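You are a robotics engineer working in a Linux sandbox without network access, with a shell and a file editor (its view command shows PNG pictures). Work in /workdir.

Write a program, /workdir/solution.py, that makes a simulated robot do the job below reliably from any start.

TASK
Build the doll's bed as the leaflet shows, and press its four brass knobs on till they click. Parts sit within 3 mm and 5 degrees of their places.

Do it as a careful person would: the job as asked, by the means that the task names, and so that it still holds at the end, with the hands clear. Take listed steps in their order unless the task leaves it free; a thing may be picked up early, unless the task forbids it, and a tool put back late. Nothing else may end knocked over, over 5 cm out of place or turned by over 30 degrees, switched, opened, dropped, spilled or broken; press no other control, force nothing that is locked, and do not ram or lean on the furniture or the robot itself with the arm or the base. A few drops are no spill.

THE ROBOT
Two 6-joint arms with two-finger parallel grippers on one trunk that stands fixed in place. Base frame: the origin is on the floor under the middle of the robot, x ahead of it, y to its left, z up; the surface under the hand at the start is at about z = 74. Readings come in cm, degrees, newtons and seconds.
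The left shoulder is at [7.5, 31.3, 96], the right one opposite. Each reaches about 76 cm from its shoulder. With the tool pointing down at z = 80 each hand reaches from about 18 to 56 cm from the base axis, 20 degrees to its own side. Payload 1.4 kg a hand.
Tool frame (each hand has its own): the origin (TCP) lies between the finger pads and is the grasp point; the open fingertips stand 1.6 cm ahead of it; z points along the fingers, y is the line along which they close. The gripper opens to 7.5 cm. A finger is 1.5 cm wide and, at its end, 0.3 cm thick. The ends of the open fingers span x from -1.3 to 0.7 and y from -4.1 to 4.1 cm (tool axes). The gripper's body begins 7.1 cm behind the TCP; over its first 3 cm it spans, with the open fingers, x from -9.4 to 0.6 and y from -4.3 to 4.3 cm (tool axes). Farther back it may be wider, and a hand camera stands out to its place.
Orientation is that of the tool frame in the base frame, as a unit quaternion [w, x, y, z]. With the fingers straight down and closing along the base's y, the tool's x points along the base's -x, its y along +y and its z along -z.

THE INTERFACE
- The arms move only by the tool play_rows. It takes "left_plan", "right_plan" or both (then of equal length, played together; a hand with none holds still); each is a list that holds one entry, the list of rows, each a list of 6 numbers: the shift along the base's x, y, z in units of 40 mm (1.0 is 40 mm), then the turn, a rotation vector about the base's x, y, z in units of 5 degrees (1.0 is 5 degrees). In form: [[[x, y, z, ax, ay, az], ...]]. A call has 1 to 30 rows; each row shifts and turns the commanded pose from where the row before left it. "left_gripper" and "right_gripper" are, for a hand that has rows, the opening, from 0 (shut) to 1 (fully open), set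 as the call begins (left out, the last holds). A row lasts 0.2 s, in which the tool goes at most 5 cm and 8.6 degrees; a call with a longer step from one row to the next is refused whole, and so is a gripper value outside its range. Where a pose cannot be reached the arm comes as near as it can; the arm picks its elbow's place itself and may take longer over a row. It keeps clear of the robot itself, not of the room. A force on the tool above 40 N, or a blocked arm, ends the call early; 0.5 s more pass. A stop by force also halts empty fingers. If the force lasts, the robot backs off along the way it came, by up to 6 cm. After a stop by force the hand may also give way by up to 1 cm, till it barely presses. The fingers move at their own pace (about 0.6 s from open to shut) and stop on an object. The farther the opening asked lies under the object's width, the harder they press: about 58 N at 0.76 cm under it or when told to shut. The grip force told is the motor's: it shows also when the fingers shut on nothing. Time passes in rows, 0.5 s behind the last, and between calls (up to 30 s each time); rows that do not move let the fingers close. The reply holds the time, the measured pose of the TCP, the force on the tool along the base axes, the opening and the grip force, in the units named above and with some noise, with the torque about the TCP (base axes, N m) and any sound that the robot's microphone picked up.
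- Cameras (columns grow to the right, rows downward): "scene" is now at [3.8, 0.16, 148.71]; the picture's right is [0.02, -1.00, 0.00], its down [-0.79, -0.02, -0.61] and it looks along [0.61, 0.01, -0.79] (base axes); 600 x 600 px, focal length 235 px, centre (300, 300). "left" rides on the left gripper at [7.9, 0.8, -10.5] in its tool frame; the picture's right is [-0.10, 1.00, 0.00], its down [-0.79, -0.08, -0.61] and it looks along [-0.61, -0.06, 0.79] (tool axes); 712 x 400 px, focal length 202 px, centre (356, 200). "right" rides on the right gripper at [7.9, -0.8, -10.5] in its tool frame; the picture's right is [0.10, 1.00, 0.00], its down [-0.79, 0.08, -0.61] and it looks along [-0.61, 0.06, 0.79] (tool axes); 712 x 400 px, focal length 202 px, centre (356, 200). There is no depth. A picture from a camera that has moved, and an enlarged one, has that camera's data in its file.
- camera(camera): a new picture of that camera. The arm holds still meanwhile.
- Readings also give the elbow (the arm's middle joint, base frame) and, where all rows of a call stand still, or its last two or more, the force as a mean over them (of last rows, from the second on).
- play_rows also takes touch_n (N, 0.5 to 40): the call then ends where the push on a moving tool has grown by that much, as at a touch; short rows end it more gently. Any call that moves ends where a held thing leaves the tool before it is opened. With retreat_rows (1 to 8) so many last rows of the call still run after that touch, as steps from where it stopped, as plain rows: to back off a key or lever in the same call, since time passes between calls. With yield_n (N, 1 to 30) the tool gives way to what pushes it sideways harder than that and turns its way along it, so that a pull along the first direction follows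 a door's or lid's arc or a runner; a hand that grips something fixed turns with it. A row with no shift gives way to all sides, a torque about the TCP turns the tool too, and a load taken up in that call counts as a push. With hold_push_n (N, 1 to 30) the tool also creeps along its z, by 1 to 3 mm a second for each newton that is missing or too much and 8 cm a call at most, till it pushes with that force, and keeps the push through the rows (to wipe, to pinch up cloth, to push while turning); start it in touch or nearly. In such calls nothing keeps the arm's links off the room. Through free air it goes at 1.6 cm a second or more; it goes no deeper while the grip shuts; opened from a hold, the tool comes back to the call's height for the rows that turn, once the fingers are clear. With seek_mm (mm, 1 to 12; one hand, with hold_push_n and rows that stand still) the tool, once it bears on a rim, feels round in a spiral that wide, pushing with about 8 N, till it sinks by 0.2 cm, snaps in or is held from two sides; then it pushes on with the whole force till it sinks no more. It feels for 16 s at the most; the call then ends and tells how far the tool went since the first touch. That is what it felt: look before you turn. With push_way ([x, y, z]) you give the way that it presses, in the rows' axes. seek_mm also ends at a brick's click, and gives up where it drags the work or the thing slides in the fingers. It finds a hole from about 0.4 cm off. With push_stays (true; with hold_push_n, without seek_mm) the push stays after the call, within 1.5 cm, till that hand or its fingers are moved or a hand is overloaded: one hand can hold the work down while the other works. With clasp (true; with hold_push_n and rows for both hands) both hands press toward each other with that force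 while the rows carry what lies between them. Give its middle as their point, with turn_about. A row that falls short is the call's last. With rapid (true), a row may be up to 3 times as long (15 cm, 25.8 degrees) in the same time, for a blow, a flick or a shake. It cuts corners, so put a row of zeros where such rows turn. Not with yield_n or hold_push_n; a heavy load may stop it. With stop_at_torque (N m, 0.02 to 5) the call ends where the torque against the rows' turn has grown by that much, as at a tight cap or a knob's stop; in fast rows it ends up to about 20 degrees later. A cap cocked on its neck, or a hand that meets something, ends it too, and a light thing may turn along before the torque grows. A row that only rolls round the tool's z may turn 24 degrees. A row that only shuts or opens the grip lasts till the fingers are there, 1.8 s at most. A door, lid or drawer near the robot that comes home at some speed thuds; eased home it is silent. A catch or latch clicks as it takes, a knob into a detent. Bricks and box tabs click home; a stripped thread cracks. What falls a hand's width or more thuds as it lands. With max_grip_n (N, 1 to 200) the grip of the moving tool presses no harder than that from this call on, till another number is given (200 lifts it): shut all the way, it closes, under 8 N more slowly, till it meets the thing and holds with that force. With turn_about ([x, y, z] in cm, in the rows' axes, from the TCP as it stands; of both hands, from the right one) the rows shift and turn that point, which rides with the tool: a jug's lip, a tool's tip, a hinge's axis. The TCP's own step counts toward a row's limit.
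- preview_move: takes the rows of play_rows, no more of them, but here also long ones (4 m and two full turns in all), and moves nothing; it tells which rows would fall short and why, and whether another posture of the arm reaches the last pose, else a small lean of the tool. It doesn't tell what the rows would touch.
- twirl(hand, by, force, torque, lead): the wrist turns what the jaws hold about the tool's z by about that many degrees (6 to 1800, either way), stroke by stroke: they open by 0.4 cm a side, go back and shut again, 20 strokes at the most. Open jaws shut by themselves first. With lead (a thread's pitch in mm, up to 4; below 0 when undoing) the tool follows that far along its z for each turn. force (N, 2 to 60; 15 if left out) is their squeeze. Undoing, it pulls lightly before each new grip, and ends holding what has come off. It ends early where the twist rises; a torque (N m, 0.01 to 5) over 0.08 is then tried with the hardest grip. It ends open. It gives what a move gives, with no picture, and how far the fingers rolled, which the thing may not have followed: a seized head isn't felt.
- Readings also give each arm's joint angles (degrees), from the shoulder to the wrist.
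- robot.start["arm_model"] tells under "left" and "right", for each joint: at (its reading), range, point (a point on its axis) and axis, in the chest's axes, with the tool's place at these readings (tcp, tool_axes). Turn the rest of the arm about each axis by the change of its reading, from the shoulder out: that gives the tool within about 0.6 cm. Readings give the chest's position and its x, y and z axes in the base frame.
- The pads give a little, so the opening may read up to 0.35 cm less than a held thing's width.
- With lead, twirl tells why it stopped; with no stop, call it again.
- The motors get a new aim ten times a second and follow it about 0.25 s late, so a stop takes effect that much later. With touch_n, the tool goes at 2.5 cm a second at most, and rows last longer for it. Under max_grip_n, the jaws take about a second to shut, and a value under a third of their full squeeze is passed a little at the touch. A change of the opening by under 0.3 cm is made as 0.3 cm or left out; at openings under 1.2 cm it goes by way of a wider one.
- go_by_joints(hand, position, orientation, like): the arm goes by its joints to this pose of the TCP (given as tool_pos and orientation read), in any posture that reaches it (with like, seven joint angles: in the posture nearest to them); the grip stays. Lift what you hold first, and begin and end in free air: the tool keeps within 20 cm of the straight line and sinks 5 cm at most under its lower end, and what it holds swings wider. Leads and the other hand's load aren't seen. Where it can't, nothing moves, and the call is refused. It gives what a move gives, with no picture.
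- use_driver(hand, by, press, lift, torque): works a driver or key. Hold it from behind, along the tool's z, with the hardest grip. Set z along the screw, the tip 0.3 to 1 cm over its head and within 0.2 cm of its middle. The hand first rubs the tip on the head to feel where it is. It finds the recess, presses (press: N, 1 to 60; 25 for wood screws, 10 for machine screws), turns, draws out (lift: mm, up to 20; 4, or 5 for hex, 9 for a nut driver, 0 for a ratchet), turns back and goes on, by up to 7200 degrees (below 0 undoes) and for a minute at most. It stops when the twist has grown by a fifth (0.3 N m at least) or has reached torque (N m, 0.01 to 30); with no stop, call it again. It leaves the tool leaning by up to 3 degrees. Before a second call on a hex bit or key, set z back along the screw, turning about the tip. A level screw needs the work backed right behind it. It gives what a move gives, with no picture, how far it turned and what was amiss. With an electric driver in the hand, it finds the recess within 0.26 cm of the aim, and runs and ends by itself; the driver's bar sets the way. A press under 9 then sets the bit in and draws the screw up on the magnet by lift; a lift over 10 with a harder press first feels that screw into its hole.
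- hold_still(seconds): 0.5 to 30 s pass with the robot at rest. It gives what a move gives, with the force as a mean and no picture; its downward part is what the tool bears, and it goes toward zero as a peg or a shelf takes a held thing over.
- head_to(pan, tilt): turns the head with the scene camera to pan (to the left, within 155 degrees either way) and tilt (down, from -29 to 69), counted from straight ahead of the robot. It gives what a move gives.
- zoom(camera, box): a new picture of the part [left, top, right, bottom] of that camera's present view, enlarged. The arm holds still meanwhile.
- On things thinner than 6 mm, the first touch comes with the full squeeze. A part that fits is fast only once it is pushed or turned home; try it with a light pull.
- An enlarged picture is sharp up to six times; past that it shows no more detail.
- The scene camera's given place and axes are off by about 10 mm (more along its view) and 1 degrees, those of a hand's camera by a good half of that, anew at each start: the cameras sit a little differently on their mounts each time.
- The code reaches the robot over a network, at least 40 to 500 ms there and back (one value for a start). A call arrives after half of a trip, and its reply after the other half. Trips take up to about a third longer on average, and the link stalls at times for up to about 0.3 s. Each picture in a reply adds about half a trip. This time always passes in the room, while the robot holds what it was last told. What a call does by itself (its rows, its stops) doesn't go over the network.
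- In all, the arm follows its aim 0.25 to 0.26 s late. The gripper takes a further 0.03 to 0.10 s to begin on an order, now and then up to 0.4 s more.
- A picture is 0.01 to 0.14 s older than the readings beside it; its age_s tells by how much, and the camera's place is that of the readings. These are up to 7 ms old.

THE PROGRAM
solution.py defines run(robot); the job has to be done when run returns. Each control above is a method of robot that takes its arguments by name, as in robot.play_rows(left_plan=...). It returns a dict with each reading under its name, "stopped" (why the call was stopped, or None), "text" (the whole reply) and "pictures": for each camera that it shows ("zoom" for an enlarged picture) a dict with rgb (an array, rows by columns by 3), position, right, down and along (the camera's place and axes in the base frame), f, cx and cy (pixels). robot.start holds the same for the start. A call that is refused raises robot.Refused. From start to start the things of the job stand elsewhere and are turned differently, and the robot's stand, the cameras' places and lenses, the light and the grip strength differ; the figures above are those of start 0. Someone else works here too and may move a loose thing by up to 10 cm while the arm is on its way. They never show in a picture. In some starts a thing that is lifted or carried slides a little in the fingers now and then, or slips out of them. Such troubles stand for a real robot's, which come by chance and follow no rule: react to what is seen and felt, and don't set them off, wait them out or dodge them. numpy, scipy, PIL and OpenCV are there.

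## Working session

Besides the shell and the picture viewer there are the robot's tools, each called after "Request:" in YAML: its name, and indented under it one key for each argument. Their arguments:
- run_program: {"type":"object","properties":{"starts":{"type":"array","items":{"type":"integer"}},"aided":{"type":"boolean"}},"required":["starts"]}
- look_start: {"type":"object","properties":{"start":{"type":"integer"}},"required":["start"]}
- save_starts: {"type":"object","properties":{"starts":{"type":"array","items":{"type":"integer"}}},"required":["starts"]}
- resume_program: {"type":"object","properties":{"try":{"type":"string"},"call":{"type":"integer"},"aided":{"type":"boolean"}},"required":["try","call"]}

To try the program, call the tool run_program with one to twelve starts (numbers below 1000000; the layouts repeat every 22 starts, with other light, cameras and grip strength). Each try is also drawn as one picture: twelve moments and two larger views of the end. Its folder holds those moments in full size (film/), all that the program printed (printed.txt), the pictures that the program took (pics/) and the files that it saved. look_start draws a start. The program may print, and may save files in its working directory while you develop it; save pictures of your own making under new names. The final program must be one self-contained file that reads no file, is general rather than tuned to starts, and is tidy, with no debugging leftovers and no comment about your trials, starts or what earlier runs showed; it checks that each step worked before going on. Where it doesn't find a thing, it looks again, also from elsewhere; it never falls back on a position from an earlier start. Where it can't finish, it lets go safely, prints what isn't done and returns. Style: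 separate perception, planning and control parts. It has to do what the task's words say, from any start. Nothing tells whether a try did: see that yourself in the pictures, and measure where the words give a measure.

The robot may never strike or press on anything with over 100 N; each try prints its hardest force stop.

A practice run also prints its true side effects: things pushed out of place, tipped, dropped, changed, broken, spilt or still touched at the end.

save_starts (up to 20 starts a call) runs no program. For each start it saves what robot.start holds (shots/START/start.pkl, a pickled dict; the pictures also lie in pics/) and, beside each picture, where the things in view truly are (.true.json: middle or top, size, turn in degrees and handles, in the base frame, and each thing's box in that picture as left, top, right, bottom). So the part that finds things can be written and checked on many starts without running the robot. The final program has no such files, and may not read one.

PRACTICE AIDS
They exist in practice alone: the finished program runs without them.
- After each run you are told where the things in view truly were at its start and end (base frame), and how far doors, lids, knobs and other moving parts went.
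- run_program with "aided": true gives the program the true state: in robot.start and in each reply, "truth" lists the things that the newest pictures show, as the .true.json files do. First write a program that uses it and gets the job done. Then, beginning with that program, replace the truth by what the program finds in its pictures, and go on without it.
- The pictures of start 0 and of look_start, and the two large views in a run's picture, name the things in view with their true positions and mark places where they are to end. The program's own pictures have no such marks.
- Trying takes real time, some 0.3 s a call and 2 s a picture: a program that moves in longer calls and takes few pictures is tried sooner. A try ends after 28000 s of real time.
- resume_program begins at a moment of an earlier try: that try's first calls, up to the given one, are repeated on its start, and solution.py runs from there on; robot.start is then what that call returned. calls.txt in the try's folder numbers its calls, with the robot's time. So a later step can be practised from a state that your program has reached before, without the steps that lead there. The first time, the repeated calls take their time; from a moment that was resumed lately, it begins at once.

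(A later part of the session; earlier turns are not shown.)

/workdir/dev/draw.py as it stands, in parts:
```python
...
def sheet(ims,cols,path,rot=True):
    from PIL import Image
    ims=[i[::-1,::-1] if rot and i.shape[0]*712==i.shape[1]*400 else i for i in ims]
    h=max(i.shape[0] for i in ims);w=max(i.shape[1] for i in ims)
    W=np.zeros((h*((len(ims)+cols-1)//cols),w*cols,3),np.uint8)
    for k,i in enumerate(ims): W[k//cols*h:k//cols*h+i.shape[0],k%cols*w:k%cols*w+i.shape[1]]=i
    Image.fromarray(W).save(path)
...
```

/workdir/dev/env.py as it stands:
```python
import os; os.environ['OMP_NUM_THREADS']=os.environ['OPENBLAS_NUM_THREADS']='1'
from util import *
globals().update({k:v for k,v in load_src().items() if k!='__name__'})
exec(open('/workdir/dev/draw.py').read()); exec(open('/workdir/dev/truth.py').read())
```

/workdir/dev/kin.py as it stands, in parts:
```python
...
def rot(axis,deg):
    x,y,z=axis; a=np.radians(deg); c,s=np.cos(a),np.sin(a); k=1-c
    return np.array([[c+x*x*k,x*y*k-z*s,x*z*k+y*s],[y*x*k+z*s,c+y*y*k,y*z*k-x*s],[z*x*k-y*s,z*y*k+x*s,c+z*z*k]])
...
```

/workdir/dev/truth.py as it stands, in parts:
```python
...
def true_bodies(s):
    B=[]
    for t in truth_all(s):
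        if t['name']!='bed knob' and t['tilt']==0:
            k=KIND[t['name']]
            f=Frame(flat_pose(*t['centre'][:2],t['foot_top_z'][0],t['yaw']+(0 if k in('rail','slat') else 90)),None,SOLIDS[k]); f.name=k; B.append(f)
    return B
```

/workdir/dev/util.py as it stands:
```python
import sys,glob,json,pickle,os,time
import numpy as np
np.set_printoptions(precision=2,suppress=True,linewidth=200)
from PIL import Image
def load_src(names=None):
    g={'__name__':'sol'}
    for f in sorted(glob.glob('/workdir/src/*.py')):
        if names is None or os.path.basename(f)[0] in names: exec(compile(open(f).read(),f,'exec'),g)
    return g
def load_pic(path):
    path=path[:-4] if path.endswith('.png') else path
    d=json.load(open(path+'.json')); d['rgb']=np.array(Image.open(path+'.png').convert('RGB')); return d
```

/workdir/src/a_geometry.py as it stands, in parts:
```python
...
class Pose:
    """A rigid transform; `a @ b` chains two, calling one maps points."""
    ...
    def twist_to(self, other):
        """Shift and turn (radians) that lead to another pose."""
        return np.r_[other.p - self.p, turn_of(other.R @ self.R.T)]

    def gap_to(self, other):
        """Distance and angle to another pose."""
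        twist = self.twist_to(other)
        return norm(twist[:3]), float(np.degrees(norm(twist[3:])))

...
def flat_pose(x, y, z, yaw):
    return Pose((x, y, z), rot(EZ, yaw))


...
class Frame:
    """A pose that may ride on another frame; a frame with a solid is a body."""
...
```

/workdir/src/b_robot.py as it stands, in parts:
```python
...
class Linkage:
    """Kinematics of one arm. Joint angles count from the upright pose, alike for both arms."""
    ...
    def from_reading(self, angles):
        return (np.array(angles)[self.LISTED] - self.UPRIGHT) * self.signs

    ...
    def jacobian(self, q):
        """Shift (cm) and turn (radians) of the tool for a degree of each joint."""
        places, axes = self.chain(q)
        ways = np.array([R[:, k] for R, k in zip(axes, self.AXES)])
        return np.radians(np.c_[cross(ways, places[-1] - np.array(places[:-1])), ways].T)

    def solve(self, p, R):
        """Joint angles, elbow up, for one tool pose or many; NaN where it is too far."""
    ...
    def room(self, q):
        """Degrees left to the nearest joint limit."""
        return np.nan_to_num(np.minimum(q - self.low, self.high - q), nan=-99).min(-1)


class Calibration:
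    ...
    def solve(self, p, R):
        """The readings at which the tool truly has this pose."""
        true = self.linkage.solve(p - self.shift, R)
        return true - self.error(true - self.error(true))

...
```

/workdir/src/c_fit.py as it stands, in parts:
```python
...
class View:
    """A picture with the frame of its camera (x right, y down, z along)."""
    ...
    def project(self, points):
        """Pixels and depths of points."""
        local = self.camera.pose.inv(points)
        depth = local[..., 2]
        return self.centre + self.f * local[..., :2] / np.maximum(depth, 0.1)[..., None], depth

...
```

```bash
cd /workdir; cat > src/f_drive.py <<'E'


# ======================================================================================
# Control: driving the soft joints
# ======================================================================================

class Link:
    """The connection to the robot; keeps the newest readings."""

    def __init__(self, robot):
        self.robot, self.readings = robot, robot.start

    def call(self, name, **arguments):
        self.readings = getattr(self.robot, name)(**arguments)
        return self.readings

    def picture(self, camera, box=None):
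        if box is None:
            return self.robot.camera(camera=camera)["pictures"][camera]
        return self.robot.zoom(camera=camera, box=[int(v) for v in box])["pictures"]["zoom"]


class Drive:
    """Moves one arm along joint paths.

    A joint moves only when its aim leads it by more than its friction, so the aim runs ahead by
    that much and is put back on the joint at the end, which keeps it from creeping on.
    """

    FRICTION = np.array([0.4, 1.3, 1.25, 1.6, 1.0, 0.8])
    DROOP = np.array([0, -0.2, -0.15, 0, 0, 0])
    ROW_SHIFT, ROW_TURN = 4.6, 8.0

    def __init__(self, link, side):
        self.link, self.side = link, side
        start = link.robot.start
        self.linkage = Linkage(start["arm_model"][side], start["chest position"])
        self.aim = self.q
        self.lead = {1: self.DROOP + self.FRICTION, -1: self.DROOP - self.FRICTION}

    def reading(self, name):
        return self.link.readings[f"{self.side}_{name}"]

    @property
    def q(self):
        """Joint angles, sharpened by the finer reading of the tool's pose."""
        q = self.linkage.from_reading(self.reading("joint angles"))
        w, x, y, z = self.reading("orientation")
        read = Pose(self.reading("tool_pos"), Rotation.from_quat([x, y, z, w]).as_matrix())
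        noise = np.r_[np.full(3, 0.012), np.full(3, 0.0009), np.full(6, 0.04)]
        rows = np.vstack([self.linkage.jacobian(q), np.eye(6)]) / noise[:, None]
        miss = np.r_[self.linkage.pose(q).twist_to(read), np.zeros(6)] / noise
        return q + np.linalg.lstsq(rows, miss, rcond=None)[0]

    def anchor(self, q):
        """Sets the aim outright, in free air."""
        pose = self.linkage.pose(q)
        x, y, z, w = Rotation.from_matrix(pose.R).as_quat().tolist()
        self.link.call("go_by_joints", hand=self.side, position=pose.p.tolist(), orientation=[w, x, y, z])
        self.aim = np.array(q, float)

    def _rows_needed(self, a, b):
        shift, turn = self.linkage.pose(a).gap_to(self.linkage.pose(b))
        return max(shift / self.ROW_SHIFT, turn / self.ROW_TURN, np.abs(b - a).max() / 12)

    def play(self, aims, opening=None, **options):
        """Plays joint aims as rows; returns the reply."""
        chain = [self.aim]
        for aim in np.clip(aims, self.linkage.low + 0.3, self.linkage.high - 0.3):
            count = max(1, int(np.ceil(self._rows_needed(chain[-1], aim))))
            chain.extend(np.linspace(chain[-1], aim, count + 1)[1:])
        poses = [self.linkage.pose(aim) for aim in chain]
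        twists = np.array([a.twist_to(b) for a, b in zip(poses, poses[1:])])
        rows = np.c_[twists[:, :3] / 4, np.degrees(twists[:, 3:]) / 5]
        if opening is not None:
            options[f"{self.side}_gripper"] = float(np.clip(opening / FULL_OPENING, 0, 1))
        for first in range(0, len(rows), 30):
            part = rows[first:first + 30]
            reply = self.link.call("play_rows", **{f"{self.side}_plan": [part.tolist()]}, **options)
            self.aim = chain[first + len(part)]
            if reply["stopped"]:
                break
        return reply

    def follow(self, path, opening=None, wait=0, pace=0.8, hold=3):
        """Goes through joint waypoints, after `wait` rows at rest."""
        here, lead = self.q, self.centre
        aims, ways = [here + lead] * wait, np.zeros(6)
        for q in path:
            ways = np.where(np.abs(q - here) > 0.03, np.sign(q - here), ways)
            lead = np.select([ways > 0, ways < 0], [self.lead[1], self.lead[-1]], self.centre)
            count = max(1, int(np.ceil(self._rows_needed(here, q) / pace)))
            aims.extend(np.linspace(here, q, count + 1)[1:] + lead)
            here = q
        return self.play(aims + [here + lead] * (hold - 1) + [here + self.centre], opening)

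    @property
    def centre(self):
        return (self.lead[1] + self.lead[-1]) / 2
E
cat > src/d_find.py <<'E'


# ======================================================================================
# Perception: finding the board and the loose parts
# ======================================================================================

def camera_pose(picture):
    u, _, vt = np.linalg.svd(np.c_[picture["right"], picture["down"], picture["along"]])
    return Pose(picture["position"], u @ vt)


def guess_board(view, level):
    """Where a rectangle of the board's size covers the most green."""
    xs, ys = np.arange(10, 105, 0.5), np.arange(-95, 95, 0.5)
    grid = np.stack(np.broadcast_arrays(xs[:, None], ys, level), -1)
    pixels = view.project(grid)[0].astype(np.float32)
    red, green, blue = np.moveaxis(cv2.remap(view.smooth, pixels, None, cv2.INTER_LINEAR), 2, 0)
    felt = np.clip((green - red + 0.05) / 0.12, 0, 1) * (green > blue - 0.1)
    span = np.arange(-52, 52.1, 0.5)
    offsets = np.stack(np.broadcast_arrays(span[:, None], span, 0), -1)
    best = (-np.inf, None)
    for yaw in np.arange(-30, 30.1, 1.5):
        outside = np.max(np.abs(offsets @ rot(EZ, yaw))[..., :2] - BOARD_HALF, -1)
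        kernel = (outside < 0) - 2.0 * ((outside > 0) & (outside < 3))
        score = cv2.filter2D(felt.astype(np.float32), -1, kernel, borderType=cv2.BORDER_CONSTANT)
        i, j = np.unravel_index(score.argmax(), score.shape)
        best = max(best, (score[i, j], flat_pose(xs[i], ys[j], level, yaw)), key=lambda b: b[0])
    return best[1]
E
cat > /tmp/k.py <<'E'
import sys; sys.path.insert(0,'/workdir/dev')
from env import *
for s in range(20):
    S=pickle.load(open(f'/workdir/shots/{s}/start.pkl','rb')); p=S['pictures']['scene']; v=View(p,Frame(camera_pose(p)))
    t=time.time(); g=guess_board(v,74.9); b=[b for b in true_bodies(s) if b.name=='board'][0]; print(s,(g.p-b.pose.p)[:2],g.yaw,round(time.time()-t,2),end=' | ')
E
python /tmp/k.py
```

```text
0 [1.5 0.5] 0.0 0.25 | 1 [ 0.  -1.5] 0.0 0.24 | 2 [0. 0.] 0.0 0.24 | 3 [-1.  -0.5] 0.0 0.24 | 4 [ 2.  -0.5] 0.0 0.24 | 5 [-0.5  1.5] 0.0 0.24 | 6 [-1.5 -0.5] 0.0 0.24 | 7 [-0.5  1. ] 0.0 0.25 | 8 [ 0.  -1.5] 0.0 0.24 | 9 [0.5 1. ] 0.0 0.24 | 10 [-1.5  2.5] 0.0 0.25 | 11 [ 1.  -2.5] 0.0 0.26 | 12 [ 0.5 -2.5] 0.0 0.25 | 13 [2. 1.] 0.0 0.25 | 14 [1.  3.5] 0.0 0.24 | 15 [-1.  1.] 0.0 0.25 | 16 [ 1.  -1.5] 0.0 0.25 | 17 [-1.5 -1.5] 0.0 0.25 | 18 [1.  0.5] 0.0 0.25 | 19 [ 1.5 -0.5] 0.0 0.25 | 
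```

```bash
cd /workdir; cat > dev/build.sh <<'E'
#!/bin/bash
# usage: build.sh [extra.py ...]  -> solution.py
cd /workdir; cat src/*.py "$@" > solution.py; python -c "import ast;ast.parse(open('solution.py').read())"; wc -l solution.py
E
chmod +x dev/build.sh; cat > /tmp/e.py <<'E'

import pickle,time,traceback
def run(robot):
    out=dict(start=dict(robot.start),pics=[],hand=[],moves=[])
    try: exp(robot,out)
    except Exception: print(traceback.format_exc()[-300:])
    pickle.dump(out,open('survey.pkl','wb'))
def exp(robot,out):
    t0=time.time(); link=Link(robot); D={h:Drive(link,h) for h in('left','right')}
    def mv(d,path,tag,**kw):
        q0=d.q; r=d.follow(path,**kw)
        out['moves'].append(dict(side=d.side,tag=tag,q0=q0,goal=path[-1],q=d.q,aim=d.aim,F=d.reading('contact_force'),T=d.reading('wrist_torque'),t=r['time'],kw=kw,short='reach' in r['text'],stopped=r['stopped']))
    for h,d in D.items():
        q=d.q; d.anchor(q-(0,8,0,0,0,0)); mv(d,[np.array([5*np.sign(d.linkage.base[1]),-35,85,75,0,0])],'rest')
    out['last']={k:v for k,v in link.readings.items() if k!='pictures'}
    r=robot.camera(camera='scene'); p=r['pictures']['scene']; out['pics'].append(p); out['truth']=r.get('truth')
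    v=View(p,Frame(camera_pose(p))); B=guess_board(v,74.9)
    for y0,y1 in((-56,-14),(-20,22),(16,62)):
        px=v.project(B(box(-25,23,y0,y1,-1,5)))[0]; c=(px.min(0)+px.max(0))/2; s=np.ptp(px,axis=0).max()/2; c=np.clip(c,s,600-s)
        out['pics'].append(link.picture('scene',[*(c-s),*(c+s)]))
    out['odd']=link.picture('scene',[200,250,400,350])
    rng=np.random.default_rng(int(abs(p['position'][0])*1e4))
    for h,d in D.items():
        sg=np.sign(d.linkage.base[1])
        for (x,y,z,yaw) in((40,sg*10,100,-sg*30),(42,B.p[1]+sg*28,95,0)):
            q=d.linkage.solve(np.array([x,y,z]),rot(EZ,yaw)@rot(EY,170))
            if d.linkage.room(q)<3: q=d.linkage.solve(np.array([40,sg*35,97]),rot(EY,165))
            mv(d,[q],'far'); out['hand'].append(dict(side=h,q=d.q,pic=link.picture(h)))
        for k in range(14):
            dq=rng.choice([-1,1],6)*np.exp(rng.uniform(np.log(.08),np.log(2.5),6))*(rng.random(6)<.65); dq[1]=-abs(dq[1]) if d.q[1]>q[1]+1 else dq[1]
            mv(d,[d.q+dq],'nudge',hold=2+k%2)
        d.play([d.q+d.centre+rng.uniform(-.8,.8,6)*Drive.FRICTION]*5); out['moves'].append(dict(side=h,tag='hold',q=d.q,aim=d.aim,F=d.reading('contact_force'),T=d.reading('wrist_torque')))
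        mv(d,[np.array([5*sg,-35,85,75,0,0])],'rest')
    print(round(time.time()-t0),link.readings['time'])
E
dev/build.sh /tmp/e.py
```

```text
933 solution.py
```

Request:
run_program:
  starts: [0]
  aided: true

```text
start 0: the program ran to its end; ended at 67 s after 49 calls; force stops 0; side effects: none; picture: runs/010_start0/film.png
truly, at the start (base frame, cm): short bed end middle [53.3, -15.5, 81.5], turned 13.0 degrees; side rail middle [47.5, 20.5, 76.4], turned 0.0 degrees; side rail middle [47.5, 25.2, 76.4], turned 0.0 degrees; bed slat middle [36.5, 39.1, 75.6], turned -90.0 degrees; bed slat middle [39.7, 36.0, 75.6], turned -90.0 degrees; bed slat middle [45.3, 42.6, 75.6], turned -89.0 degrees; bed slat middle [57.4, 34.8, 75.6], turned -9.0 degrees; bed slat middle [59.9, 45.9, 75.0], turned -176.0 degrees; tall heart panel middle [48.5, -36.0, 81.0], turned -90.0 degrees; short heart panel middle [48.5, -31.0, 78.5], turned -90.0 degrees; bed knob middle [45.7, -14.6, 76.0], turned -1.0 degrees; bed knob middle [34.6, -20.9, 76.0], turned 122.0 degrees; bed knob middle [37.4, -5.6, 76.0], turned -112.0 degrees; bed knob middle [44.5, -46.8, 75.4], turned -81.0 degrees; panel holder middle [48.5, -33.5, 76.3], turned -90.0 degrees; green felt board middle [49.0, 0.0, 74.4], turned -90.0 degrees
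truly, at the end (base frame, cm): short bed end middle [53.3, -15.5, 81.5], turned 13.0 degrees; side rail middle [47.5, 20.5, 76.4], turned 0.0 degrees; side rail middle [47.5, 25.2, 76.4], turned 0.0 degrees; bed slat middle [36.5, 39.1, 75.6], turned -90.0 degrees; bed slat middle [39.7, 36.0, 75.6], turned -90.0 degrees; bed slat middle [45.3, 42.6, 75.6], turned -89.0 degrees; bed slat middle [57.4, 34.8, 75.6], turned -9.0 degrees; bed slat middle [59.9, 45.9, 75.0], turned -176.0 degrees; tall heart panel middle [48.5, -36.0, 81.0], turned -90.0 degrees; short heart panel middle [48.5, -31.0, 78.5], turned -90.0 degrees; bed knob middle [45.7, -14.6, 76.0], turned -1.0 degrees; bed knob middle [34.6, -20.9, 76.0], turned 122.0 degrees; bed knob middle [37.4, -5.6, 76.0], turned -112.0 degrees; bed knob middle [44.5, -46.8, 75.4], turned -81.0 degrees
302 66.8
```

```bash
cd /workdir; cat > /tmp/k.py <<'E'
import sys; sys.path.insert(0,'/workdir/dev')
from env import *
O=pickle.load(open('/workdir/runs/010_start0/survey.pkl','rb'))
for m in O['moves'][:18]:
    if 'goal' in m: print(m['side'][0],m['tag'],m['kw'].get('hold'),m['t'],m['goal']-m['q0'],m['q']-m['goal'],m['short'])
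print(O['odd']['rgb'].shape,O['odd']['f'],[p['f'] for p in O['pics']])
sheet([p['rgb'] for p in O['pics']],2,'/tmp/a.png')
E
python /tmp/k.py
```

```text
l rest None 4.0 [-34.11 -31.05  -6.31 -10.06   1.54 -38.23] [ 0.09 -1.11 -0.6  -0.01  1.03  0.38] False
r rest None 8.1 [ -4.98 -54.45  -8.52  16.02  -0.89   1.  ] [ 0.39 -0.79 -0.13  0.01 -0.59  0.1 ] False
l far None 12.2 [-35.64  65.43 -22.61   3.7   -1.08  -0.76] [-0.14  0.09  0.04  0.99 -0.02  0.06] False
l far None 14.8 [ 28.29  -9.58  25.06 -16.59  -0.3   -1.88] [ 0.11  0.32  0.01 -0.01 -0.48  0.05] False
l nudge 2 16.1 [ 0.    1.45  0.    0.    0.34 -1.9 ] [-0.03 -0.13 -0.1   0.11 -0.26  0.11] False
l nudge 3 17.5 [-1.03  0.   -1.95 -0.95 -0.26  0.  ] [-0.16  0.03 -0.65 -0.13 -0.05  0.11] False
l nudge 2 18.8 [ 0.    0.   -0.54  0.   -0.65  0.11] [-0.1   0.   -0.41 -0.03  0.25 -0.02] False
l nudge 3 20.2 [-2.26 -2.23 -0.12  0.   -0.91 -0.08] [-0.21 -0.35  0.02 -0.19  0.15 -0.14] False
l nudge 2 21.4 [-1.58  0.11  0.    0.14  0.   -0.4 ] [-0.06 -0.03 -0.06  0.04  0.16 -0.06] False
l nudge 3 22.8 [ 0.   -0.72  0.    2.16  0.    0.  ] [-0.12  0.4   0.15  0.38 -0.05  0.08] False
l nudge 2 24.0 [-0.13  1.5  -0.17  0.    0.43  0.3 ] [-0.01 -0.35 -0.11  0.21 -0.17 -0.22] False
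l nudge 3 25.4 [ 0.2   0.68 -0.35 -0.55  0.12  0.3 ] [-0.07 -0.33 -0.03 -0.31 -0.12 -0.28] False
l nudge 2 26.6 [ 0.    0.    0.   -2.2   0.    0.11] [-0.07  0.02 -0.07  0.24 -0.08 -0.02] False
l nudge 3 28.0 [ 1.97 -0.73  0.   -0.29 -1.04 -0.27] [ 0.07  0.42  0.   -0.02  0.11  0.06] False
l nudge 2 29.2 [ 0.44  0.    2.01 -0.77  0.   -0.2 ] [-0.19 -0.04  0.17  0.17  0.02  0.13] False
l nudge 3 30.6 [-0.17 -0.3   0.    0.    0.   -0.16] [-0.06  0.24  0.    0.01 -0.01 -0.16] False
l nudge 2 31.8 [ 0.19  0.    0.31  0.   -0.11  0.46] [-0.01  0.02  0.3  -0.01  0.09 -0.12] False
l nudge 3 33.2 [ 0.    0.   -0.29  0.27  0.    0.  ] [-0.07 -0.01 -0.18  0.42  0.06  0.01] False
(600, 600, 3) 704.1 [234.7, 874.7, 964.6, 791.2]
```

View /tmp/a.png

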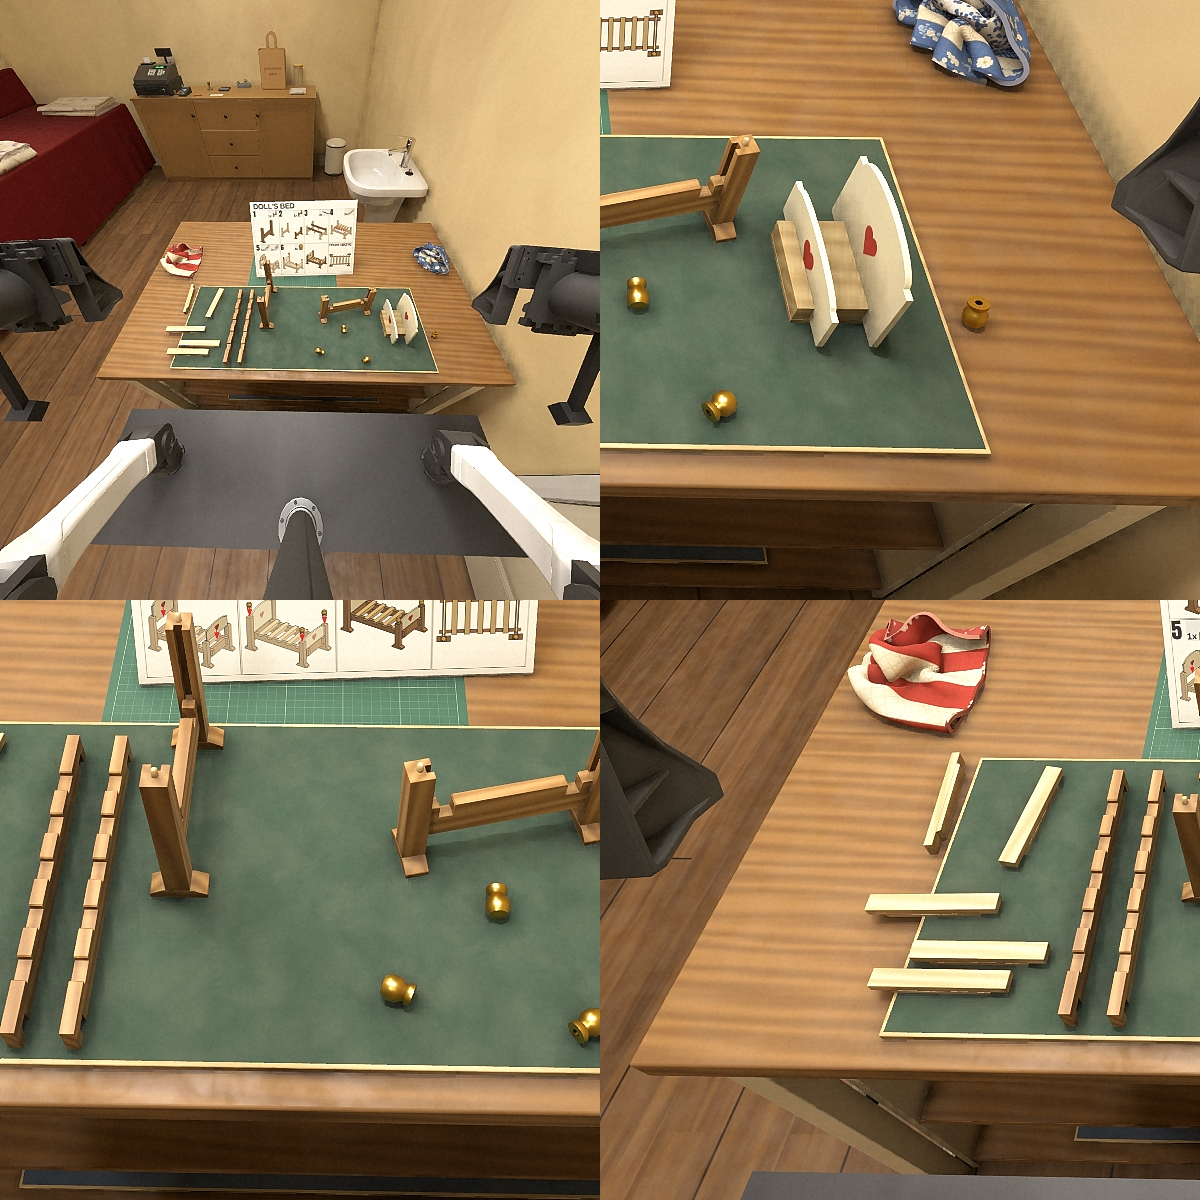

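```bash
cd /workdir; sed -i 's/for k in range(14)/for k in range(8)/' /tmp/e.py; dev/build.sh /tmp/e.py; (for i in $(seq 1 10); do sleep 30; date; ps aux --sort=-%cpu | grep -c robot_link; free -m | sed -n 2p; done > /tmp/ps.txt 2>&1 &)
```

```text
933 solution.py
```

Request:
run_program:
  starts: [1,2,3,4,5,6,7,8,10,12,14,17]
  aided: true

```text
start 1: the program ran to its end; ended at 53 s after 37 calls; force stops 0; side effects: none; picture: runs/011_start1/film.png
truly, at the start (base frame, cm): short bed end middle [60.4, -25.1, 81.5], turned -85.0 degrees; side rail middle [52.5, 15.5, 76.4], turned 0.0 degrees; side rail middle [52.5, 20.2, 76.4], turned 0.0 degrees; bed slat middle [37.3, 31.8, 75.6], turned -112.0 degrees; bed slat middle [44.7, 31.0, 75.6], turned -90.0 degrees; bed slat middle [49.9, 31.0, 75.6], turned -90.0 degrees; bed slat middle [55.1, 31.0, 75.6], turned -90.0 degrees; bed slat middle [67.7, 29.1, 75.6], turned 85.0 degrees; tall heart panel middle [53.5, -41.0, 81.0], turned -90.0 degrees; short heart panel middle [53.5, -36.0, 78.5], turned -90.0 degrees; bed knob middle [41.4, -14.7, 76.0], turned 25.0 degrees; bed knob middle [34.4, -41.1, 75.1], turned 84.0 degrees; bed knob middle [56.9, -16.8, 76.0], turned 53.0 degrees; bed knob middle [44.5, -28.5, 76.0], turned 48.0 degrees; panel holder middle [53.5, -38.5, 76.3], turned -90.0 degrees
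truly, at the end (base frame, cm): short bed end middle [60.4, -25.1, 81.5], turned -85.0 degrees; side rail middle [52.5, 15.5, 76.4], turned 0.0 degrees; side rail middle [52.5, 20.2, 76.4], turned 0.0 degrees; bed slat middle [37.3, 31.8, 75.6], turned -112.0 degrees; bed slat middle [44.7, 31.0, 75.6], turned -90.0 degrees; bed slat middle [49.9, 31.0, 75.6], turned -90.0 degrees; bed slat middle [55.1, 31.0, 75.6], turned -90.0 degrees; bed slat middle [67.7, 29.1, 75.6], turned 85.0 degrees; tall heart panel middle [53.5, -41.0, 81.0], turned -90.0 degrees; short heart panel middle [53.5, -36.0, 78.5], turned -90.0 degrees; bed knob middle [41.4, -14.7, 76.0], turned 25.0 degrees; bed knob middle [34.4, -41.1, 75.1], turned 84.0 degrees; bed knob middle [56.9, -16.8, 76.0], turned 53.0 degrees; bed knob middle [44.5, -28.5, 76.0], turned 48.0 degrees
165 52.5

start 2: the program ran to its end; ended at 51 s after 37 calls; force stops 0; side effects: none; picture: runs/011_start2/film.png
truly, at the start (base frame, cm): short bed end middle [60.2, -22.0, 81.5], turned 5.0 degrees; side rail middle [52.5, 15.5, 76.4], turned 0.0 degrees; side rail middle [52.5, 20.2, 76.4], turned 0.0 degrees; bed slat middle [39.5, 31.0, 75.6], turned -90.0 degrees; bed slat middle [48.2, 40.8, 74.7], turned 176.0 degrees; bed slat middle [49.9, 31.0, 75.6], turned -90.0 degrees; bed slat middle [55.1, 31.0, 75.6], turned -90.0 degrees; bed slat middle [68.2, 34.7, 75.6], turned -23.0 degrees; tall heart panel middle [53.5, -41.0, 81.0], turned -90.0 degrees; short heart panel middle [53.5, -36.0, 78.5], turned -90.0 degrees; bed knob middle [41.0, 9.0, 76.0], turned 104.0 degrees; bed knob middle [39.9, -16.2, 76.0], turned 84.0 degrees; bed knob middle [50.9, -3.3, 76.0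], turned -44.0 degrees; bed knob middle [37.9, -12.0, 76.0], turned -18.0 degrees; panel holder middle [53.5, -38.5, 76.3], turned -90.0 degrees; green felt board middle [54.0, -5.0, 74.4], turned -90.0 degrees
truly, at the end (base frame, cm): short bed end middle [60.2, -22.0, 81.5], turned 5.0 degrees; side rail middle [52.5, 15.5, 76.4], turned 0.0 degrees; side rail middle [52.5, 20.2, 76.4], turned 0.0 degrees; bed slat middle [39.5, 31.0, 75.6], turned -90.0 degrees; bed slat middle [48.2, 40.8, 74.7], turned 176.0 degrees; bed slat middle [49.9, 31.0, 75.6], turned -90.0 degrees; bed slat middle [55.1, 31.0, 75.6], turned -90.0 degrees; bed slat middle [68.2, 34.7, 75.6], turned -23.0 degrees; tall heart panel middle [53.5, -41.0, 81.0], turned -90.0 degrees; short heart panel middle [53.5, -36.0, 78.5], turned -90.0 degrees; bed knob middle [41.0, 9.0, 76.0], turned 104.0 degrees; bed knob middle [39.9, -16.2, 76.0], turned 84.0 degrees; bed knob middle [50.9, -3.3, 76.0], turned -44.0 degrees; bed knob middle [37.9, -12.0, 76.0], turned -18.0 degrees
161 50.9

start 3: the program ran to its end; ended at 57 s after 37 calls; force stops 0; side effects: none; picture: runs/011_start3/film.png
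truly, at the start (base frame, cm): short bed end middle [56.2, -9.0, 81.5], turned 179.0 degrees; side rail middle [52.5, 25.5, 76.4], turned 0.0 degrees; side rail middle [52.5, 30.2, 76.4], turned 0.0 degrees; bed slat middle [36.9, 46.6, 75.6], turned -91.0 degrees; bed slat middle [44.8, 8.6, 75.6], turned -78.0 degrees; bed slat middle [56.2, 10.3, 75.6], turned 153.0 degrees; bed slat middle [58.0, 40.7, 75.6], turned 76.0 degrees; bed slat middle [68.1, 40.3, 75.6], turned -50.0 degrees; tall heart panel middle [53.5, -31.0, 81.0], turned -90.0 degrees; short heart panel middle [53.5, -26.0, 78.5], turned -90.0 degrees; bed knob middle [45.0, -11.4, 76.0], turned 76.0 degrees; bed knob middle [38.3, -8.5, 76.0], turned -92.0 degrees; bed knob middle [40.8, -33.7, 76.0], turned -62.0 degrees; bed knob middle [49.8, -36.2, 76.0], turned -149.0 degrees; tall bed end middle [61.0, 18.5, 83.5], turned -90.0 degrees; green felt board middle [54.0, 5.0, 74.4], turned -90.0 degrees
truly, at the end (base frame, cm): short bed end middle [56.2, -9.0, 81.5], turned 179.0 degrees; side rail middle [52.5, 25.5, 76.4], turned 0.0 degrees; side rail middle [52.5, 30.2, 76.4], turned 0.0 degrees; bed slat middle [36.9, 46.6, 75.6], turned -91.0 degrees; bed slat middle [44.8, 8.6, 75.6], turned -78.0 degrees; bed slat middle [56.2, 10.3, 75.6], turned 153.0 degrees; bed slat middle [58.0, 40.7, 75.6], turned 76.0 degrees; bed slat middle [68.1, 40.3, 75.6], turned -50.0 degrees; tall heart panel middle [53.5, -31.0, 81.0], turned -90.0 degrees; short heart panel middle [53.5, -26.0, 78.5], turned -90.0 degrees; bed knob middle [45.0, -11.4, 76.0], turned 76.0 degrees; bed knob middle [38.3, -8.5, 76.0], turned -92.0 degrees; bed knob middle [40.8, -33.7, 76.0], turned -62.0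 degrees; bed knob middle [49.8, -36.2, 76.0], turned -149.0 degrees
175 57.0

start 4: the program ran to its end; ended at 51 s after 37 calls; force stops 0; side effects: none; picture: runs/011_start4/film.png
truly, at the start (base frame, cm): short bed end middle [39.7, -21.5, 81.5], turned 15.0 degrees; side rail middle [47.5, 10.5, 76.4], turned 0.0 degrees; side rail middle [47.5, 15.2, 76.4], turned 0.0 degrees; bed slat middle [36.4, 32.2, 75.6], turned 82.0 degrees; bed slat middle [36.6, 2.2, 75.6], turned -140.0 degrees; bed slat middle [42.0, 30.9, 75.6], turned -96.0 degrees; bed slat middle [63.1, 25.9, 75.6], turned -128.0 degrees; bed slat middle [55.3, 26.0, 75.6], turned -90.0 degrees; tall heart panel middle [48.5, -46.0, 81.0], turned -90.0 degrees; short heart panel middle [48.5, -41.0, 78.5], turned -90.0 degrees; bed knob middle [33.6, -50.8, 76.0], turned -90.0 degrees; bed knob middle [37.7, -55.9, 75.1], turned 76.0 degrees; bed knob middle [28.8, -17.1, 75.1], turned 173.0 degrees; bed knob middle [31.6, -27.8, 76.0], turned -25.0 degrees; green felt board middle [49.0, -10.0, 74.4], turned -90.0 degrees; tall bed end middle [56.0, 3.5, 83.5], turned -90.0 degrees
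truly, at the end (base frame, cm): short bed end middle [39.7, -21.5, 81.5], turned 15.0 degrees; side rail middle [47.5, 10.5, 76.4], turned 0.0 degrees; side rail middle [47.5, 15.2, 76.4], turned 0.0 degrees; bed slat middle [36.4, 32.2, 75.6], turned 82.0 degrees; bed slat middle [36.6, 2.2, 75.6], turned -140.0 degrees; bed slat middle [42.0, 30.9, 75.6], turned -96.0 degrees; bed slat middle [63.1, 25.9, 75.6], turned -128.0 degrees; bed slat middle [55.3, 26.0, 75.6], turned -90.0 degrees; tall heart panel middle [48.5, -46.0, 81.0], turned -90.0 degrees; short heart panel middle [48.5, -41.0, 78.5], turned -90.0 degrees; bed knob middle [33.6, -50.8, 76.0], turned -90.0 degrees; bed knob middle [37.7, -55.9, 75.1], turned 76.0 degrees; bed knob middle [28.8, -17.1, 75.1], turned 173.0 degrees; bed knob middle [31.6, -27.8, 76.0], turned -25.0 degrees
163 51.4

start 5: the program ran to its end; ended at 52 s after 37 calls; force stops 0; side effects: none; picture: runs/011_start5/film.png
truly, at the start (base frame, cm): short bed end middle [48.9, 0.0, 81.5], turned 10.0 degrees; side rail middle [49.6, 34.5, 76.4], turned -177.0 degrees; side rail middle [47.5, 40.2, 76.4], turned 0.0 degrees; bed slat middle [34.3, 56.3, 75.6], turned 89.0 degrees; bed slat middle [39.7, 51.0, 75.6], turned -90.0 degrees; bed slat middle [34.5, 24.4, 75.6], turned 100.0 degrees; bed slat middle [50.1, 51.0, 75.6], turned -90.0 degrees; tall heart panel middle [48.5, -21.0, 81.0], turned -90.0 degrees; short heart panel middle [48.5, -16.0, 78.5], turned -90.0 degrees; bed knob middle [41.2, 1.1, 76.0], turned 51.0 degrees; bed knob middle [58.7, -0.7, 76.0], turned -164.0 degrees; bed knob middle [34.8, 9.1, 76.0], turned -169.0 degrees; bed knob middle [43.3, -31.1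, 75.1], turned -12.0 degrees; panel holder middle [48.5, -18.5, 76.3], turned -90.0 degrees; tall bed end middle [56.0, 28.5, 83.5], turned -90.0 degrees; green felt board middle [49.0, 15.0, 74.4], turned -90.0 degrees
truly, at the end (base frame, cm): short bed end middle [48.9, 0.0, 81.5], turned 10.0 degrees; side rail middle [49.6, 34.5, 76.4], turned -177.0 degrees; side rail middle [47.5, 40.2, 76.4], turned 0.0 degrees; bed slat middle [34.3, 56.3, 75.6], turned 89.0 degrees; bed slat middle [39.7, 51.0, 75.6], turned -90.0 degrees; bed slat middle [34.5, 24.4, 75.6], turned 100.0 degrees; bed slat middle [50.1, 51.0, 75.6], turned -90.0 degrees; bed slat middle [61.9, 57.9, 75.6], turned 60.0 degrees; tall heart panel middle [48.5, -21.0, 81.0], turned -90.0 degrees; short heart panel middle [48.5, -16.0, 78.5], turned -90.0 degrees; bed knob middle [41.2, 1.1, 76.0], turned 51.0 degrees; bed knob middle [58.7, -0.7, 76.0], turned -164.0 degrees; bed knob middle [34.8, 9.1, 76.0], turned -169.0 degrees; bed knob middle [43.3, -31.1, 75.1], turned -12.0 degrees
162 51.5

start 6: the program ran to its end; ended at 58 s after 37 calls; force stops 0; side effects: none; picture: runs/011_start6/film.png
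truly, at the start (base frame, cm): short bed end middle [52.6, 1.7, 81.5], turned 136.0 degrees; side rail middle [60.3, 49.5, 76.4], turned 89.0 degrees; side rail middle [47.5, 30.2, 76.4], turned 0.0 degrees; bed slat middle [48.6, 47.9, 75.6], turned 119.0 degrees; bed slat middle [39.7, 41.0, 75.6], turned -90.0 degrees; bed slat middle [46.0, 25.0, 75.6], turned -172.0 degrees; bed slat middle [29.7, 14.7, 74.7], turned 92.0 degrees; bed slat middle [55.3, 41.0, 75.6], turned -90.0 degrees; tall heart panel middle [48.5, -31.0, 81.0], turned -90.0 degrees; short heart panel middle [48.5, -26.0, 78.5], turned -90.0 degrees; bed knob middle [31.3, -20.8, 76.0], turned -22.0 degrees; bed knob middle [48.2, -10.2, 76.0], turned -86.0 degrees; bed knob middle [34.5, -13.7, 76.0], turned 74.0 degrees; bed knob middle [29.5, -32.4, 75.1], turned 127.0 degrees; panel holder middle [48.5, -28.5, 76.3], turned -90.0 degrees; tall bed end middle [56.0, 18.5, 83.5], turned -90.0 degrees
truly, at the end (base frame, cm): short bed end middle [52.6, 1.7, 81.5], turned 136.0 degrees; side rail middle [60.3, 49.5, 76.4], turned 89.0 degrees; side rail middle [47.5, 30.2, 76.4], turned 0.0 degrees; bed slat middle [48.6, 47.9, 75.6], turned 119.0 degrees; bed slat middle [39.7, 41.0, 75.6], turned -90.0 degrees; bed slat middle [46.0, 25.0, 75.6], turned -172.0 degrees; bed slat middle [29.7, 14.7, 74.7], turned 92.0 degrees; bed slat middle [55.3, 41.0, 75.6], turned -90.0 degrees; tall heart panel middle [48.5, -31.0, 81.0], turned -90.0 degrees; short heart panel middle [48.5, -26.0, 78.5], turned -90.0 degrees; bed knob middle [31.3, -20.8, 76.0], turned -22.0 degrees; bed knob middle [48.2, -10.2, 76.0], turned -86.0 degrees; bed knob middle [34.5, -13.7, 76.0], turned 74.0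 degrees; bed knob middle [29.5, -32.4, 75.1], turned 127.0 degrees
180 57.7

start 7: the program ran to its end; ended at 52 s after 37 calls; force stops 0; side effects: none; picture: runs/011_start7/film.png
truly, at the start (base frame, cm): short bed end middle [50.0, -21.5, 81.5], turned -90.0 degrees; side rail middle [51.3, -3.8, 76.4], turned -131.0 degrees; side rail middle [51.7, 24.9, 76.4], turned 7.0 degrees; bed slat middle [34.2, 4.9, 75.6], turned 63.0 degrees; bed slat middle [63.2, 37.8, 75.6], turned 93.0 degrees; bed slat middle [35.7, 39.3, 75.6], turned 64.0 degrees; bed slat middle [42.7, 19.5, 75.6], turned -177.0 degrees; bed slat middle [55.3, 36.0, 75.6], turned -90.0 degrees; tall heart panel middle [48.5, -36.0, 81.0], turned -90.0 degrees; short heart panel middle [48.5, -31.0, 78.5], turned -90.0 degrees; bed knob middle [29.4, -20.3, 75.1], turned 12.0 degrees; bed knob middle [29.0, -43.0, 75.1], turned 137.0 degrees; bed knob middle [37.0, -14.5, 76.0], turned -150.0 degrees; bed knob middle [50.8, -47.7, 75.1], turned -106.0 degrees; tall bed end middle [56.0, 13.5, 83.5], turned -90.0 degrees; panel holder middle [48.5, -33.5, 76.3], turned -90.0 degrees
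truly, at the end (base frame, cm): short bed end middle [50.0, -21.5, 81.5], turned -90.0 degrees; side rail middle [51.3, -3.8, 76.4], turned -131.0 degrees; side rail middle [51.7, 24.9, 76.4], turned 7.0 degrees; bed slat middle [34.2, 4.9, 75.6], turned 63.0 degrees; bed slat middle [63.2, 37.8, 75.6], turned 93.0 degrees; bed slat middle [35.7, 39.3, 75.6], turned 64.0 degrees; bed slat middle [42.7, 19.5, 75.6], turned -177.0 degrees; bed slat middle [55.3, 36.0, 75.6], turned -90.0 degrees; tall heart panel middle [48.5, -36.0, 81.0], turned -90.0 degrees; short heart panel middle [48.5, -31.0, 78.5], turned -90.0 degrees; bed knob middle [29.4, -20.3, 75.1], turned 12.0 degrees; bed knob middle [29.0, -43.0, 75.1], turned 137.0 degrees; bed knob middle [37.0, -14.5, 76.0], turned -150.0 degrees; bed knob middle [50.8, -47.7, 75.1], turned -106.0 degrees
156 51.8

start 8: the program ran to its end; ended at 51 s after 37 calls; force stops 0; side effects: none; picture: runs/011_start8/film.png
truly, at the start (base frame, cm): short bed end middle [49.0, -35.7, 81.5], turned -164.0 degrees; side rail middle [47.5, -16.9, 76.4], turned -15.0 degrees; side rail middle [47.5, 5.2, 76.4], turned 0.0 degrees; bed slat middle [32.2, 25.8, 75.4], turned -118.0 degrees; bed slat middle [37.2, -3.5, 75.6], turned -161.0 degrees; bed slat middle [44.6, 17.5, 75.6], turned 95.0 degrees; bed slat middle [53.6, 17.6, 75.6], turned 75.0 degrees; bed slat middle [61.0, 16.6, 75.6], turned 98.0 degrees; tall heart panel middle [48.5, -56.0, 81.0], turned -90.0 degrees; short heart panel middle [48.5, -51.0, 78.5], turned -90.0 degrees; bed knob middle [29.3, -21.5, 75.1], turned 100.0 degrees; bed knob middle [38.9, -34.2, 76.0], turned 47.0 degrees; bed knob middle [35.7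, -27.4, 76.0], turned 23.0 degrees; green felt board middle [49.0, -20.0, 74.4], turned -90.0 degrees; tall bed end middle [56.0, -6.5, 83.5], turned -90.0 degrees; panel holder middle [48.5, -53.5, 76.3], turned -90.0 degrees
truly, at the end (base frame, cm): short bed end middle [49.0, -35.7, 81.5], turned -164.0 degrees; side rail middle [47.5, -16.9, 76.4], turned -15.0 degrees; side rail middle [47.5, 5.2, 76.4], turned 0.0 degrees; bed slat middle [32.2, 25.8, 75.4], turned -118.0 degrees; bed slat middle [37.2, -3.5, 75.6], turned -161.0 degrees; bed slat middle [44.6, 17.5, 75.6], turned 95.0 degrees; bed slat middle [53.6, 17.6, 75.6], turned 75.0 degrees; bed slat middle [61.0, 16.6, 75.6], turned 98.0 degrees; tall heart panel middle [48.5, -56.0, 81.0], turned -90.0 degrees; short heart panel middle [48.5, -51.0, 78.5], turned -90.0 degrees; bed knob middle [29.3, -21.5, 75.1], turned 100.0 degrees; bed knob middle [38.9, -34.2, 76.0], turned 47.0 degrees; bed knob middle [35.7, -27.4, 76.0], turned 23.0 degrees
165 50.9

start 10: the program ran to its end; ended at 60 s after 37 calls; force stops 0; side effects: none; picture: runs/011_start10/film.png
truly, at the start (base frame, cm): short bed end middle [43.7, -10.5, 81.5], turned 112.0 degrees; side rail middle [47.5, 10.5, 76.4], turned 0.0 degrees; side rail middle [54.8, 16.1, 76.4], turned -3.0 degrees; bed slat middle [29.1, 34.1, 75.0], turned 82.0 degrees; bed slat middle [39.7, 26.0, 75.6], turned -90.0 degrees; bed slat middle [62.4, 31.3, 75.6], turned -102.0 degrees; bed slat middle [50.1, 26.0, 75.6], turned -90.0 degrees; bed slat middle [45.8, 27.2, 75.6], turned -93.0 degrees; tall heart panel middle [48.5, -46.0, 81.0], turned -90.0 degrees; short heart panel middle [48.5, -41.0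, 78.5], turned -90.0 degrees; bed knob middle [29.7, -34.4, 75.3], turned -137.0 degrees; bed knob middle [61.8, -27.6, 76.0], turned 177.0 degrees; bed knob middle [29.6, -7.1, 75.1], turned -101.0 degrees; bed knob middle [29.7, -15.6, 75.1], turned 115.0 degrees; green felt board middle [49.0, -10.0, 74.4], turned -90.0 degrees; tall bed end middle [56.0, 3.5, 83.5], turned -90.0 degrees
truly, at the end (base frame, cm): short bed end middle [43.7, -10.5, 81.5], turned 112.0 degrees; side rail middle [47.5, 10.5, 76.4], turned 0.0 degrees; side rail middle [54.8, 16.1, 76.4], turned -3.0 degrees; bed slat middle [29.1, 34.1, 75.0], turned 82.0 degrees; bed slat middle [39.7, 26.0, 75.6], turned -90.0 degrees; bed slat middle [62.4, 31.3, 75.6], turned -102.0 degrees; bed slat middle [50.1, 26.0, 75.6], turned -90.0 degrees; bed slat middle [45.8, 27.2, 75.6], turned -93.0 degrees; tall heart panel middle [48.5, -46.0, 81.0], turned -90.0 degrees; short heart panel middle [48.5, -41.0, 78.5], turned -90.0 degrees; bed knob middle [29.7, -34.4, 75.3], turned -137.0 degrees; bed knob middle [61.8, -27.6, 76.0], turned 177.0 degrees; bed knob middle [29.6, -7.1, 75.1], turned -101.0 degrees; bed knob middle [29.7, -15.6, 75.1], turned 115.0 degrees
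165 59.9

start 12: the program ran to its end; ended at 66 s after 37 calls; force stops 0; side effects: none; picture: runs/011_start12/film.png
truly, at the start (base frame, cm): short bed end middle [44.5, -13.7, 81.5], turned 103.0 degrees; side rail middle [52.5, 15.5, 76.4], turned 0.0 degrees; side rail middle [52.5, 20.2, 76.4], turned 0.0 degrees; bed slat middle [37.5, 38.0, 75.6], turned -69.0 degrees; bed slat middle [45.9, 5.5, 75.6], turned 85.0 degrees; bed slat middle [62.5, 40.3, 74.7], turned 0.0 degrees; bed slat middle [63.4, 30.8, 75.6], turned -9.0 degrees; bed slat middle [45.4, 29.6, 75.6], turned 103.0 degrees; tall heart panel middle [53.5, -41.0, 81.0], turned -90.0 degrees; short heart panel middle [53.5, -36.0, 78.5], turned -90.0 degrees; bed knob middle [57.6, -2.5, 76.0], turned -26.0 degrees; bed knob middle [57.0, -15.5, 76.0], turned -13.0 degrees; bed knob middle [36.2, -2.4, 76.0], turned -144.0 degrees; bed knob middle [39.9, -34.7, 76.0], turned -160.0 degrees; panel holder middle [53.5, -38.5, 76.3], turned -90.0 degrees
truly, at the end (base frame, cm): short bed end middle [44.5, -13.7, 81.5], turned 103.0 degrees; side rail middle [52.5, 15.5, 76.4], turned 0.0 degrees; side rail middle [52.5, 20.2, 76.4], turned 0.0 degrees; bed slat middle [37.5, 38.0, 75.6], turned -69.0 degrees; bed slat middle [45.9, 5.5, 75.6], turned 85.0 degrees; bed slat middle [62.5, 40.3, 74.7], turned 0.0 degrees; bed slat middle [63.4, 30.8, 75.6], turned -9.0 degrees; bed slat middle [45.4, 29.6, 75.6], turned 103.0 degrees; tall heart panel middle [53.5, -41.0, 81.0], turned -90.0 degrees; short heart panel middle [53.5, -36.0, 78.5], turned -90.0 degrees; bed knob middle [57.6, -2.5, 76.0], turned -26.0 degrees; bed knob middle [57.0, -15.5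, 76.0], turned -13.0 degrees; bed knob middle [36.2, -2.4, 76.0], turned -144.0 degrees; bed knob middle [39.9, -34.7, 76.0], turned -160.0 degrees
189 65.7

start 14: the program ran to its end; ended at 51 s after 37 calls; force stops 0; side effects: none; picture: runs/011_start14/film.png
truly, at the start (base frame, cm): short bed end middle [53.4, -4.6, 81.5], turned -141.0 degrees; side rail middle [52.5, 30.5, 76.4], turned 0.0 degrees; side rail middle [52.5, 35.2, 76.4], turned 0.0 degrees; bed slat middle [40.5, 20.4, 75.6], turned -33.0 degrees; bed slat middle [43.7, 47.7, 75.6], turned -102.0 degrees; bed slat middle [49.9, 46.0, 75.6], turned -90.0 degrees; bed slat middle [55.1, 46.0, 75.6], turned -90.0 degrees; bed slat middle [67.1, 42.0, 75.6], turned 166.0 degrees; tall heart panel middle [53.5, -26.0, 81.0], turned -90.0 degrees; short heart panel middle [53.5, -21.0, 78.5], turned -90.0 degrees; bed knob middle [58.0, -38.1, 75.1], turned 81.0 degrees; bed knob middle [42.3, 0.8, 76.0], turned 167.0 degrees; bed knob middle [41.4, -9.2, 76.0], turned 110.0 degrees; bed knob middle [40.6, -20.8, 76.0], turned 176.0 degrees; panel holder middle [53.5, -23.5, 76.3], turned -90.0 degrees; tall bed end middle [61.0, 23.5, 83.5], turned -90.0 degrees
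truly, at the end (base frame, cm): short bed end middle [53.4, -4.6, 81.5], turned -141.0 degrees; side rail middle [52.5, 30.5, 76.4], turned 0.0 degrees; side rail middle [52.5, 35.2, 76.4], turned 0.0 degrees; bed slat middle [40.5, 20.4, 75.6], turned -33.0 degrees; bed slat middle [43.7, 47.7, 75.6], turned -102.0 degrees; bed slat middle [49.9, 46.0, 75.6], turned -90.0 degrees; bed slat middle [55.1, 46.0, 75.6], turned -90.0 degrees; bed slat middle [67.1, 42.0, 75.6], turned 166.0 degrees; tall heart panel middle [53.5, -26.0, 81.0], turned -90.0 degrees; short heart panel middle [53.5, -21.0, 78.5], turned -90.0 degrees; bed knob middle [58.0, -38.1, 75.1], turned 81.0 degrees; bed knob middle [42.3, 0.8, 76.0], turned 167.0 degrees; bed knob middle [41.4, -9.2, 76.0], turned 110.0 degrees; bed knob middle [40.6, -20.8, 76.0], turned 176.0 degrees
158 51.1

start 17: the program ran to its end; ended at 52 s after 37 calls; force stops 0; side effects: none; picture: runs/011_start17/film.png
truly, at the start (base frame, cm): short bed end middle [63.0, -15.6, 81.5], turned 73.0 degrees; side rail middle [52.5, 20.5, 76.4], turned 0.0 degrees; side rail middle [52.5, 25.2, 76.4], turned 0.0 degrees; bed slat middle [39.5, 36.0, 75.6], turned -90.0 degrees; bed slat middle [44.7, 36.0, 75.6], turned -90.0 degrees; bed slat middle [49.9, 36.0, 75.6], turned -90.0 degrees; bed slat middle [55.1, 36.0, 75.6], turned -90.0 degrees; bed slat middle [65.2, 37.6, 75.6], turned -132.0 degrees; tall heart panel middle [53.5, -36.0, 81.0], turned -90.0 degrees; short heart panel middle [53.5, -31.0, 78.5], turned -90.0 degrees; bed knob middle [42.4, -46.2, 75.1], turned 89.0 degrees; bed knob middle [48.0, -7.0, 76.0], turned 173.0 degrees; bed knob middle [41.5, -20.9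, 76.0], turned 101.0 degrees; bed knob middle [48.7, -25.5, 76.0], turned 96.0 degrees; panel holder middle [53.5, -33.5, 76.3], turned -90.0 degrees
truly, at the end (base frame, cm): short bed end middle [63.0, -15.6, 81.5], turned 73.0 degrees; side rail middle [52.5, 20.5, 76.4], turned 0.0 degrees; side rail middle [52.5, 25.2, 76.4], turned 0.0 degrees; bed slat middle [39.5, 36.0, 75.6], turned -90.0 degrees; bed slat middle [44.7, 36.0, 75.6], turned -90.0 degrees; bed slat middle [49.9, 36.0, 75.6], turned -90.0 degrees; bed slat middle [55.1, 36.0, 75.6], turned -90.0 degrees; bed slat middle [65.2, 37.6, 75.6], turned -132.0 degrees; tall heart panel middle [53.5, -36.0, 81.0], turned -90.0 degrees; short heart panel middle [53.5, -31.0, 78.5], turned -90.0 degrees; bed knob middle [42.4, -46.2, 75.1], turned 89.0 degrees; bed knob middle [48.0, -7.0, 76.0], turned 173.0 degrees; bed knob middle [41.5, -20.9, 76.0], turned 101.0 degrees; bed knob middle [48.7, -25.5, 76.0], turned 96.0 degrees
164 52.4
```

```bash
cat /tmp/ps.txt | paste - - - | cut -c1-110
```

```text
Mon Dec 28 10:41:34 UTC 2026	1	Mem:            3984         312        3556          13         334        367
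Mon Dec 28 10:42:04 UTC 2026	13	Mem:            3984         548        3293          13         361        34
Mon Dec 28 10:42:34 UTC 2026	16	Mem:            3984         700        3121          13         381        32
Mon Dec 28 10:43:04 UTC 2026	25	Mem:            3984         924        2893          13         386        30
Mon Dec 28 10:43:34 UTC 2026	37	Mem:            3984        1197        2602          13         405        27
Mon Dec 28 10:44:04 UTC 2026	37	Mem:            3984        1227        2560          13         417        27
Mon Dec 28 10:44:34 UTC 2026	31	Mem:            3984        1099        2657          13         447        28
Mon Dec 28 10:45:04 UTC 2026	25	Mem:            3984         937        2879          13         388        30
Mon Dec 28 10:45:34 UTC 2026	13	Mem:            3984         680        3083          13         441        33
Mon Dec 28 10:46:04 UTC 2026	13	Mem:            3984         653        3100          13         452        33
```

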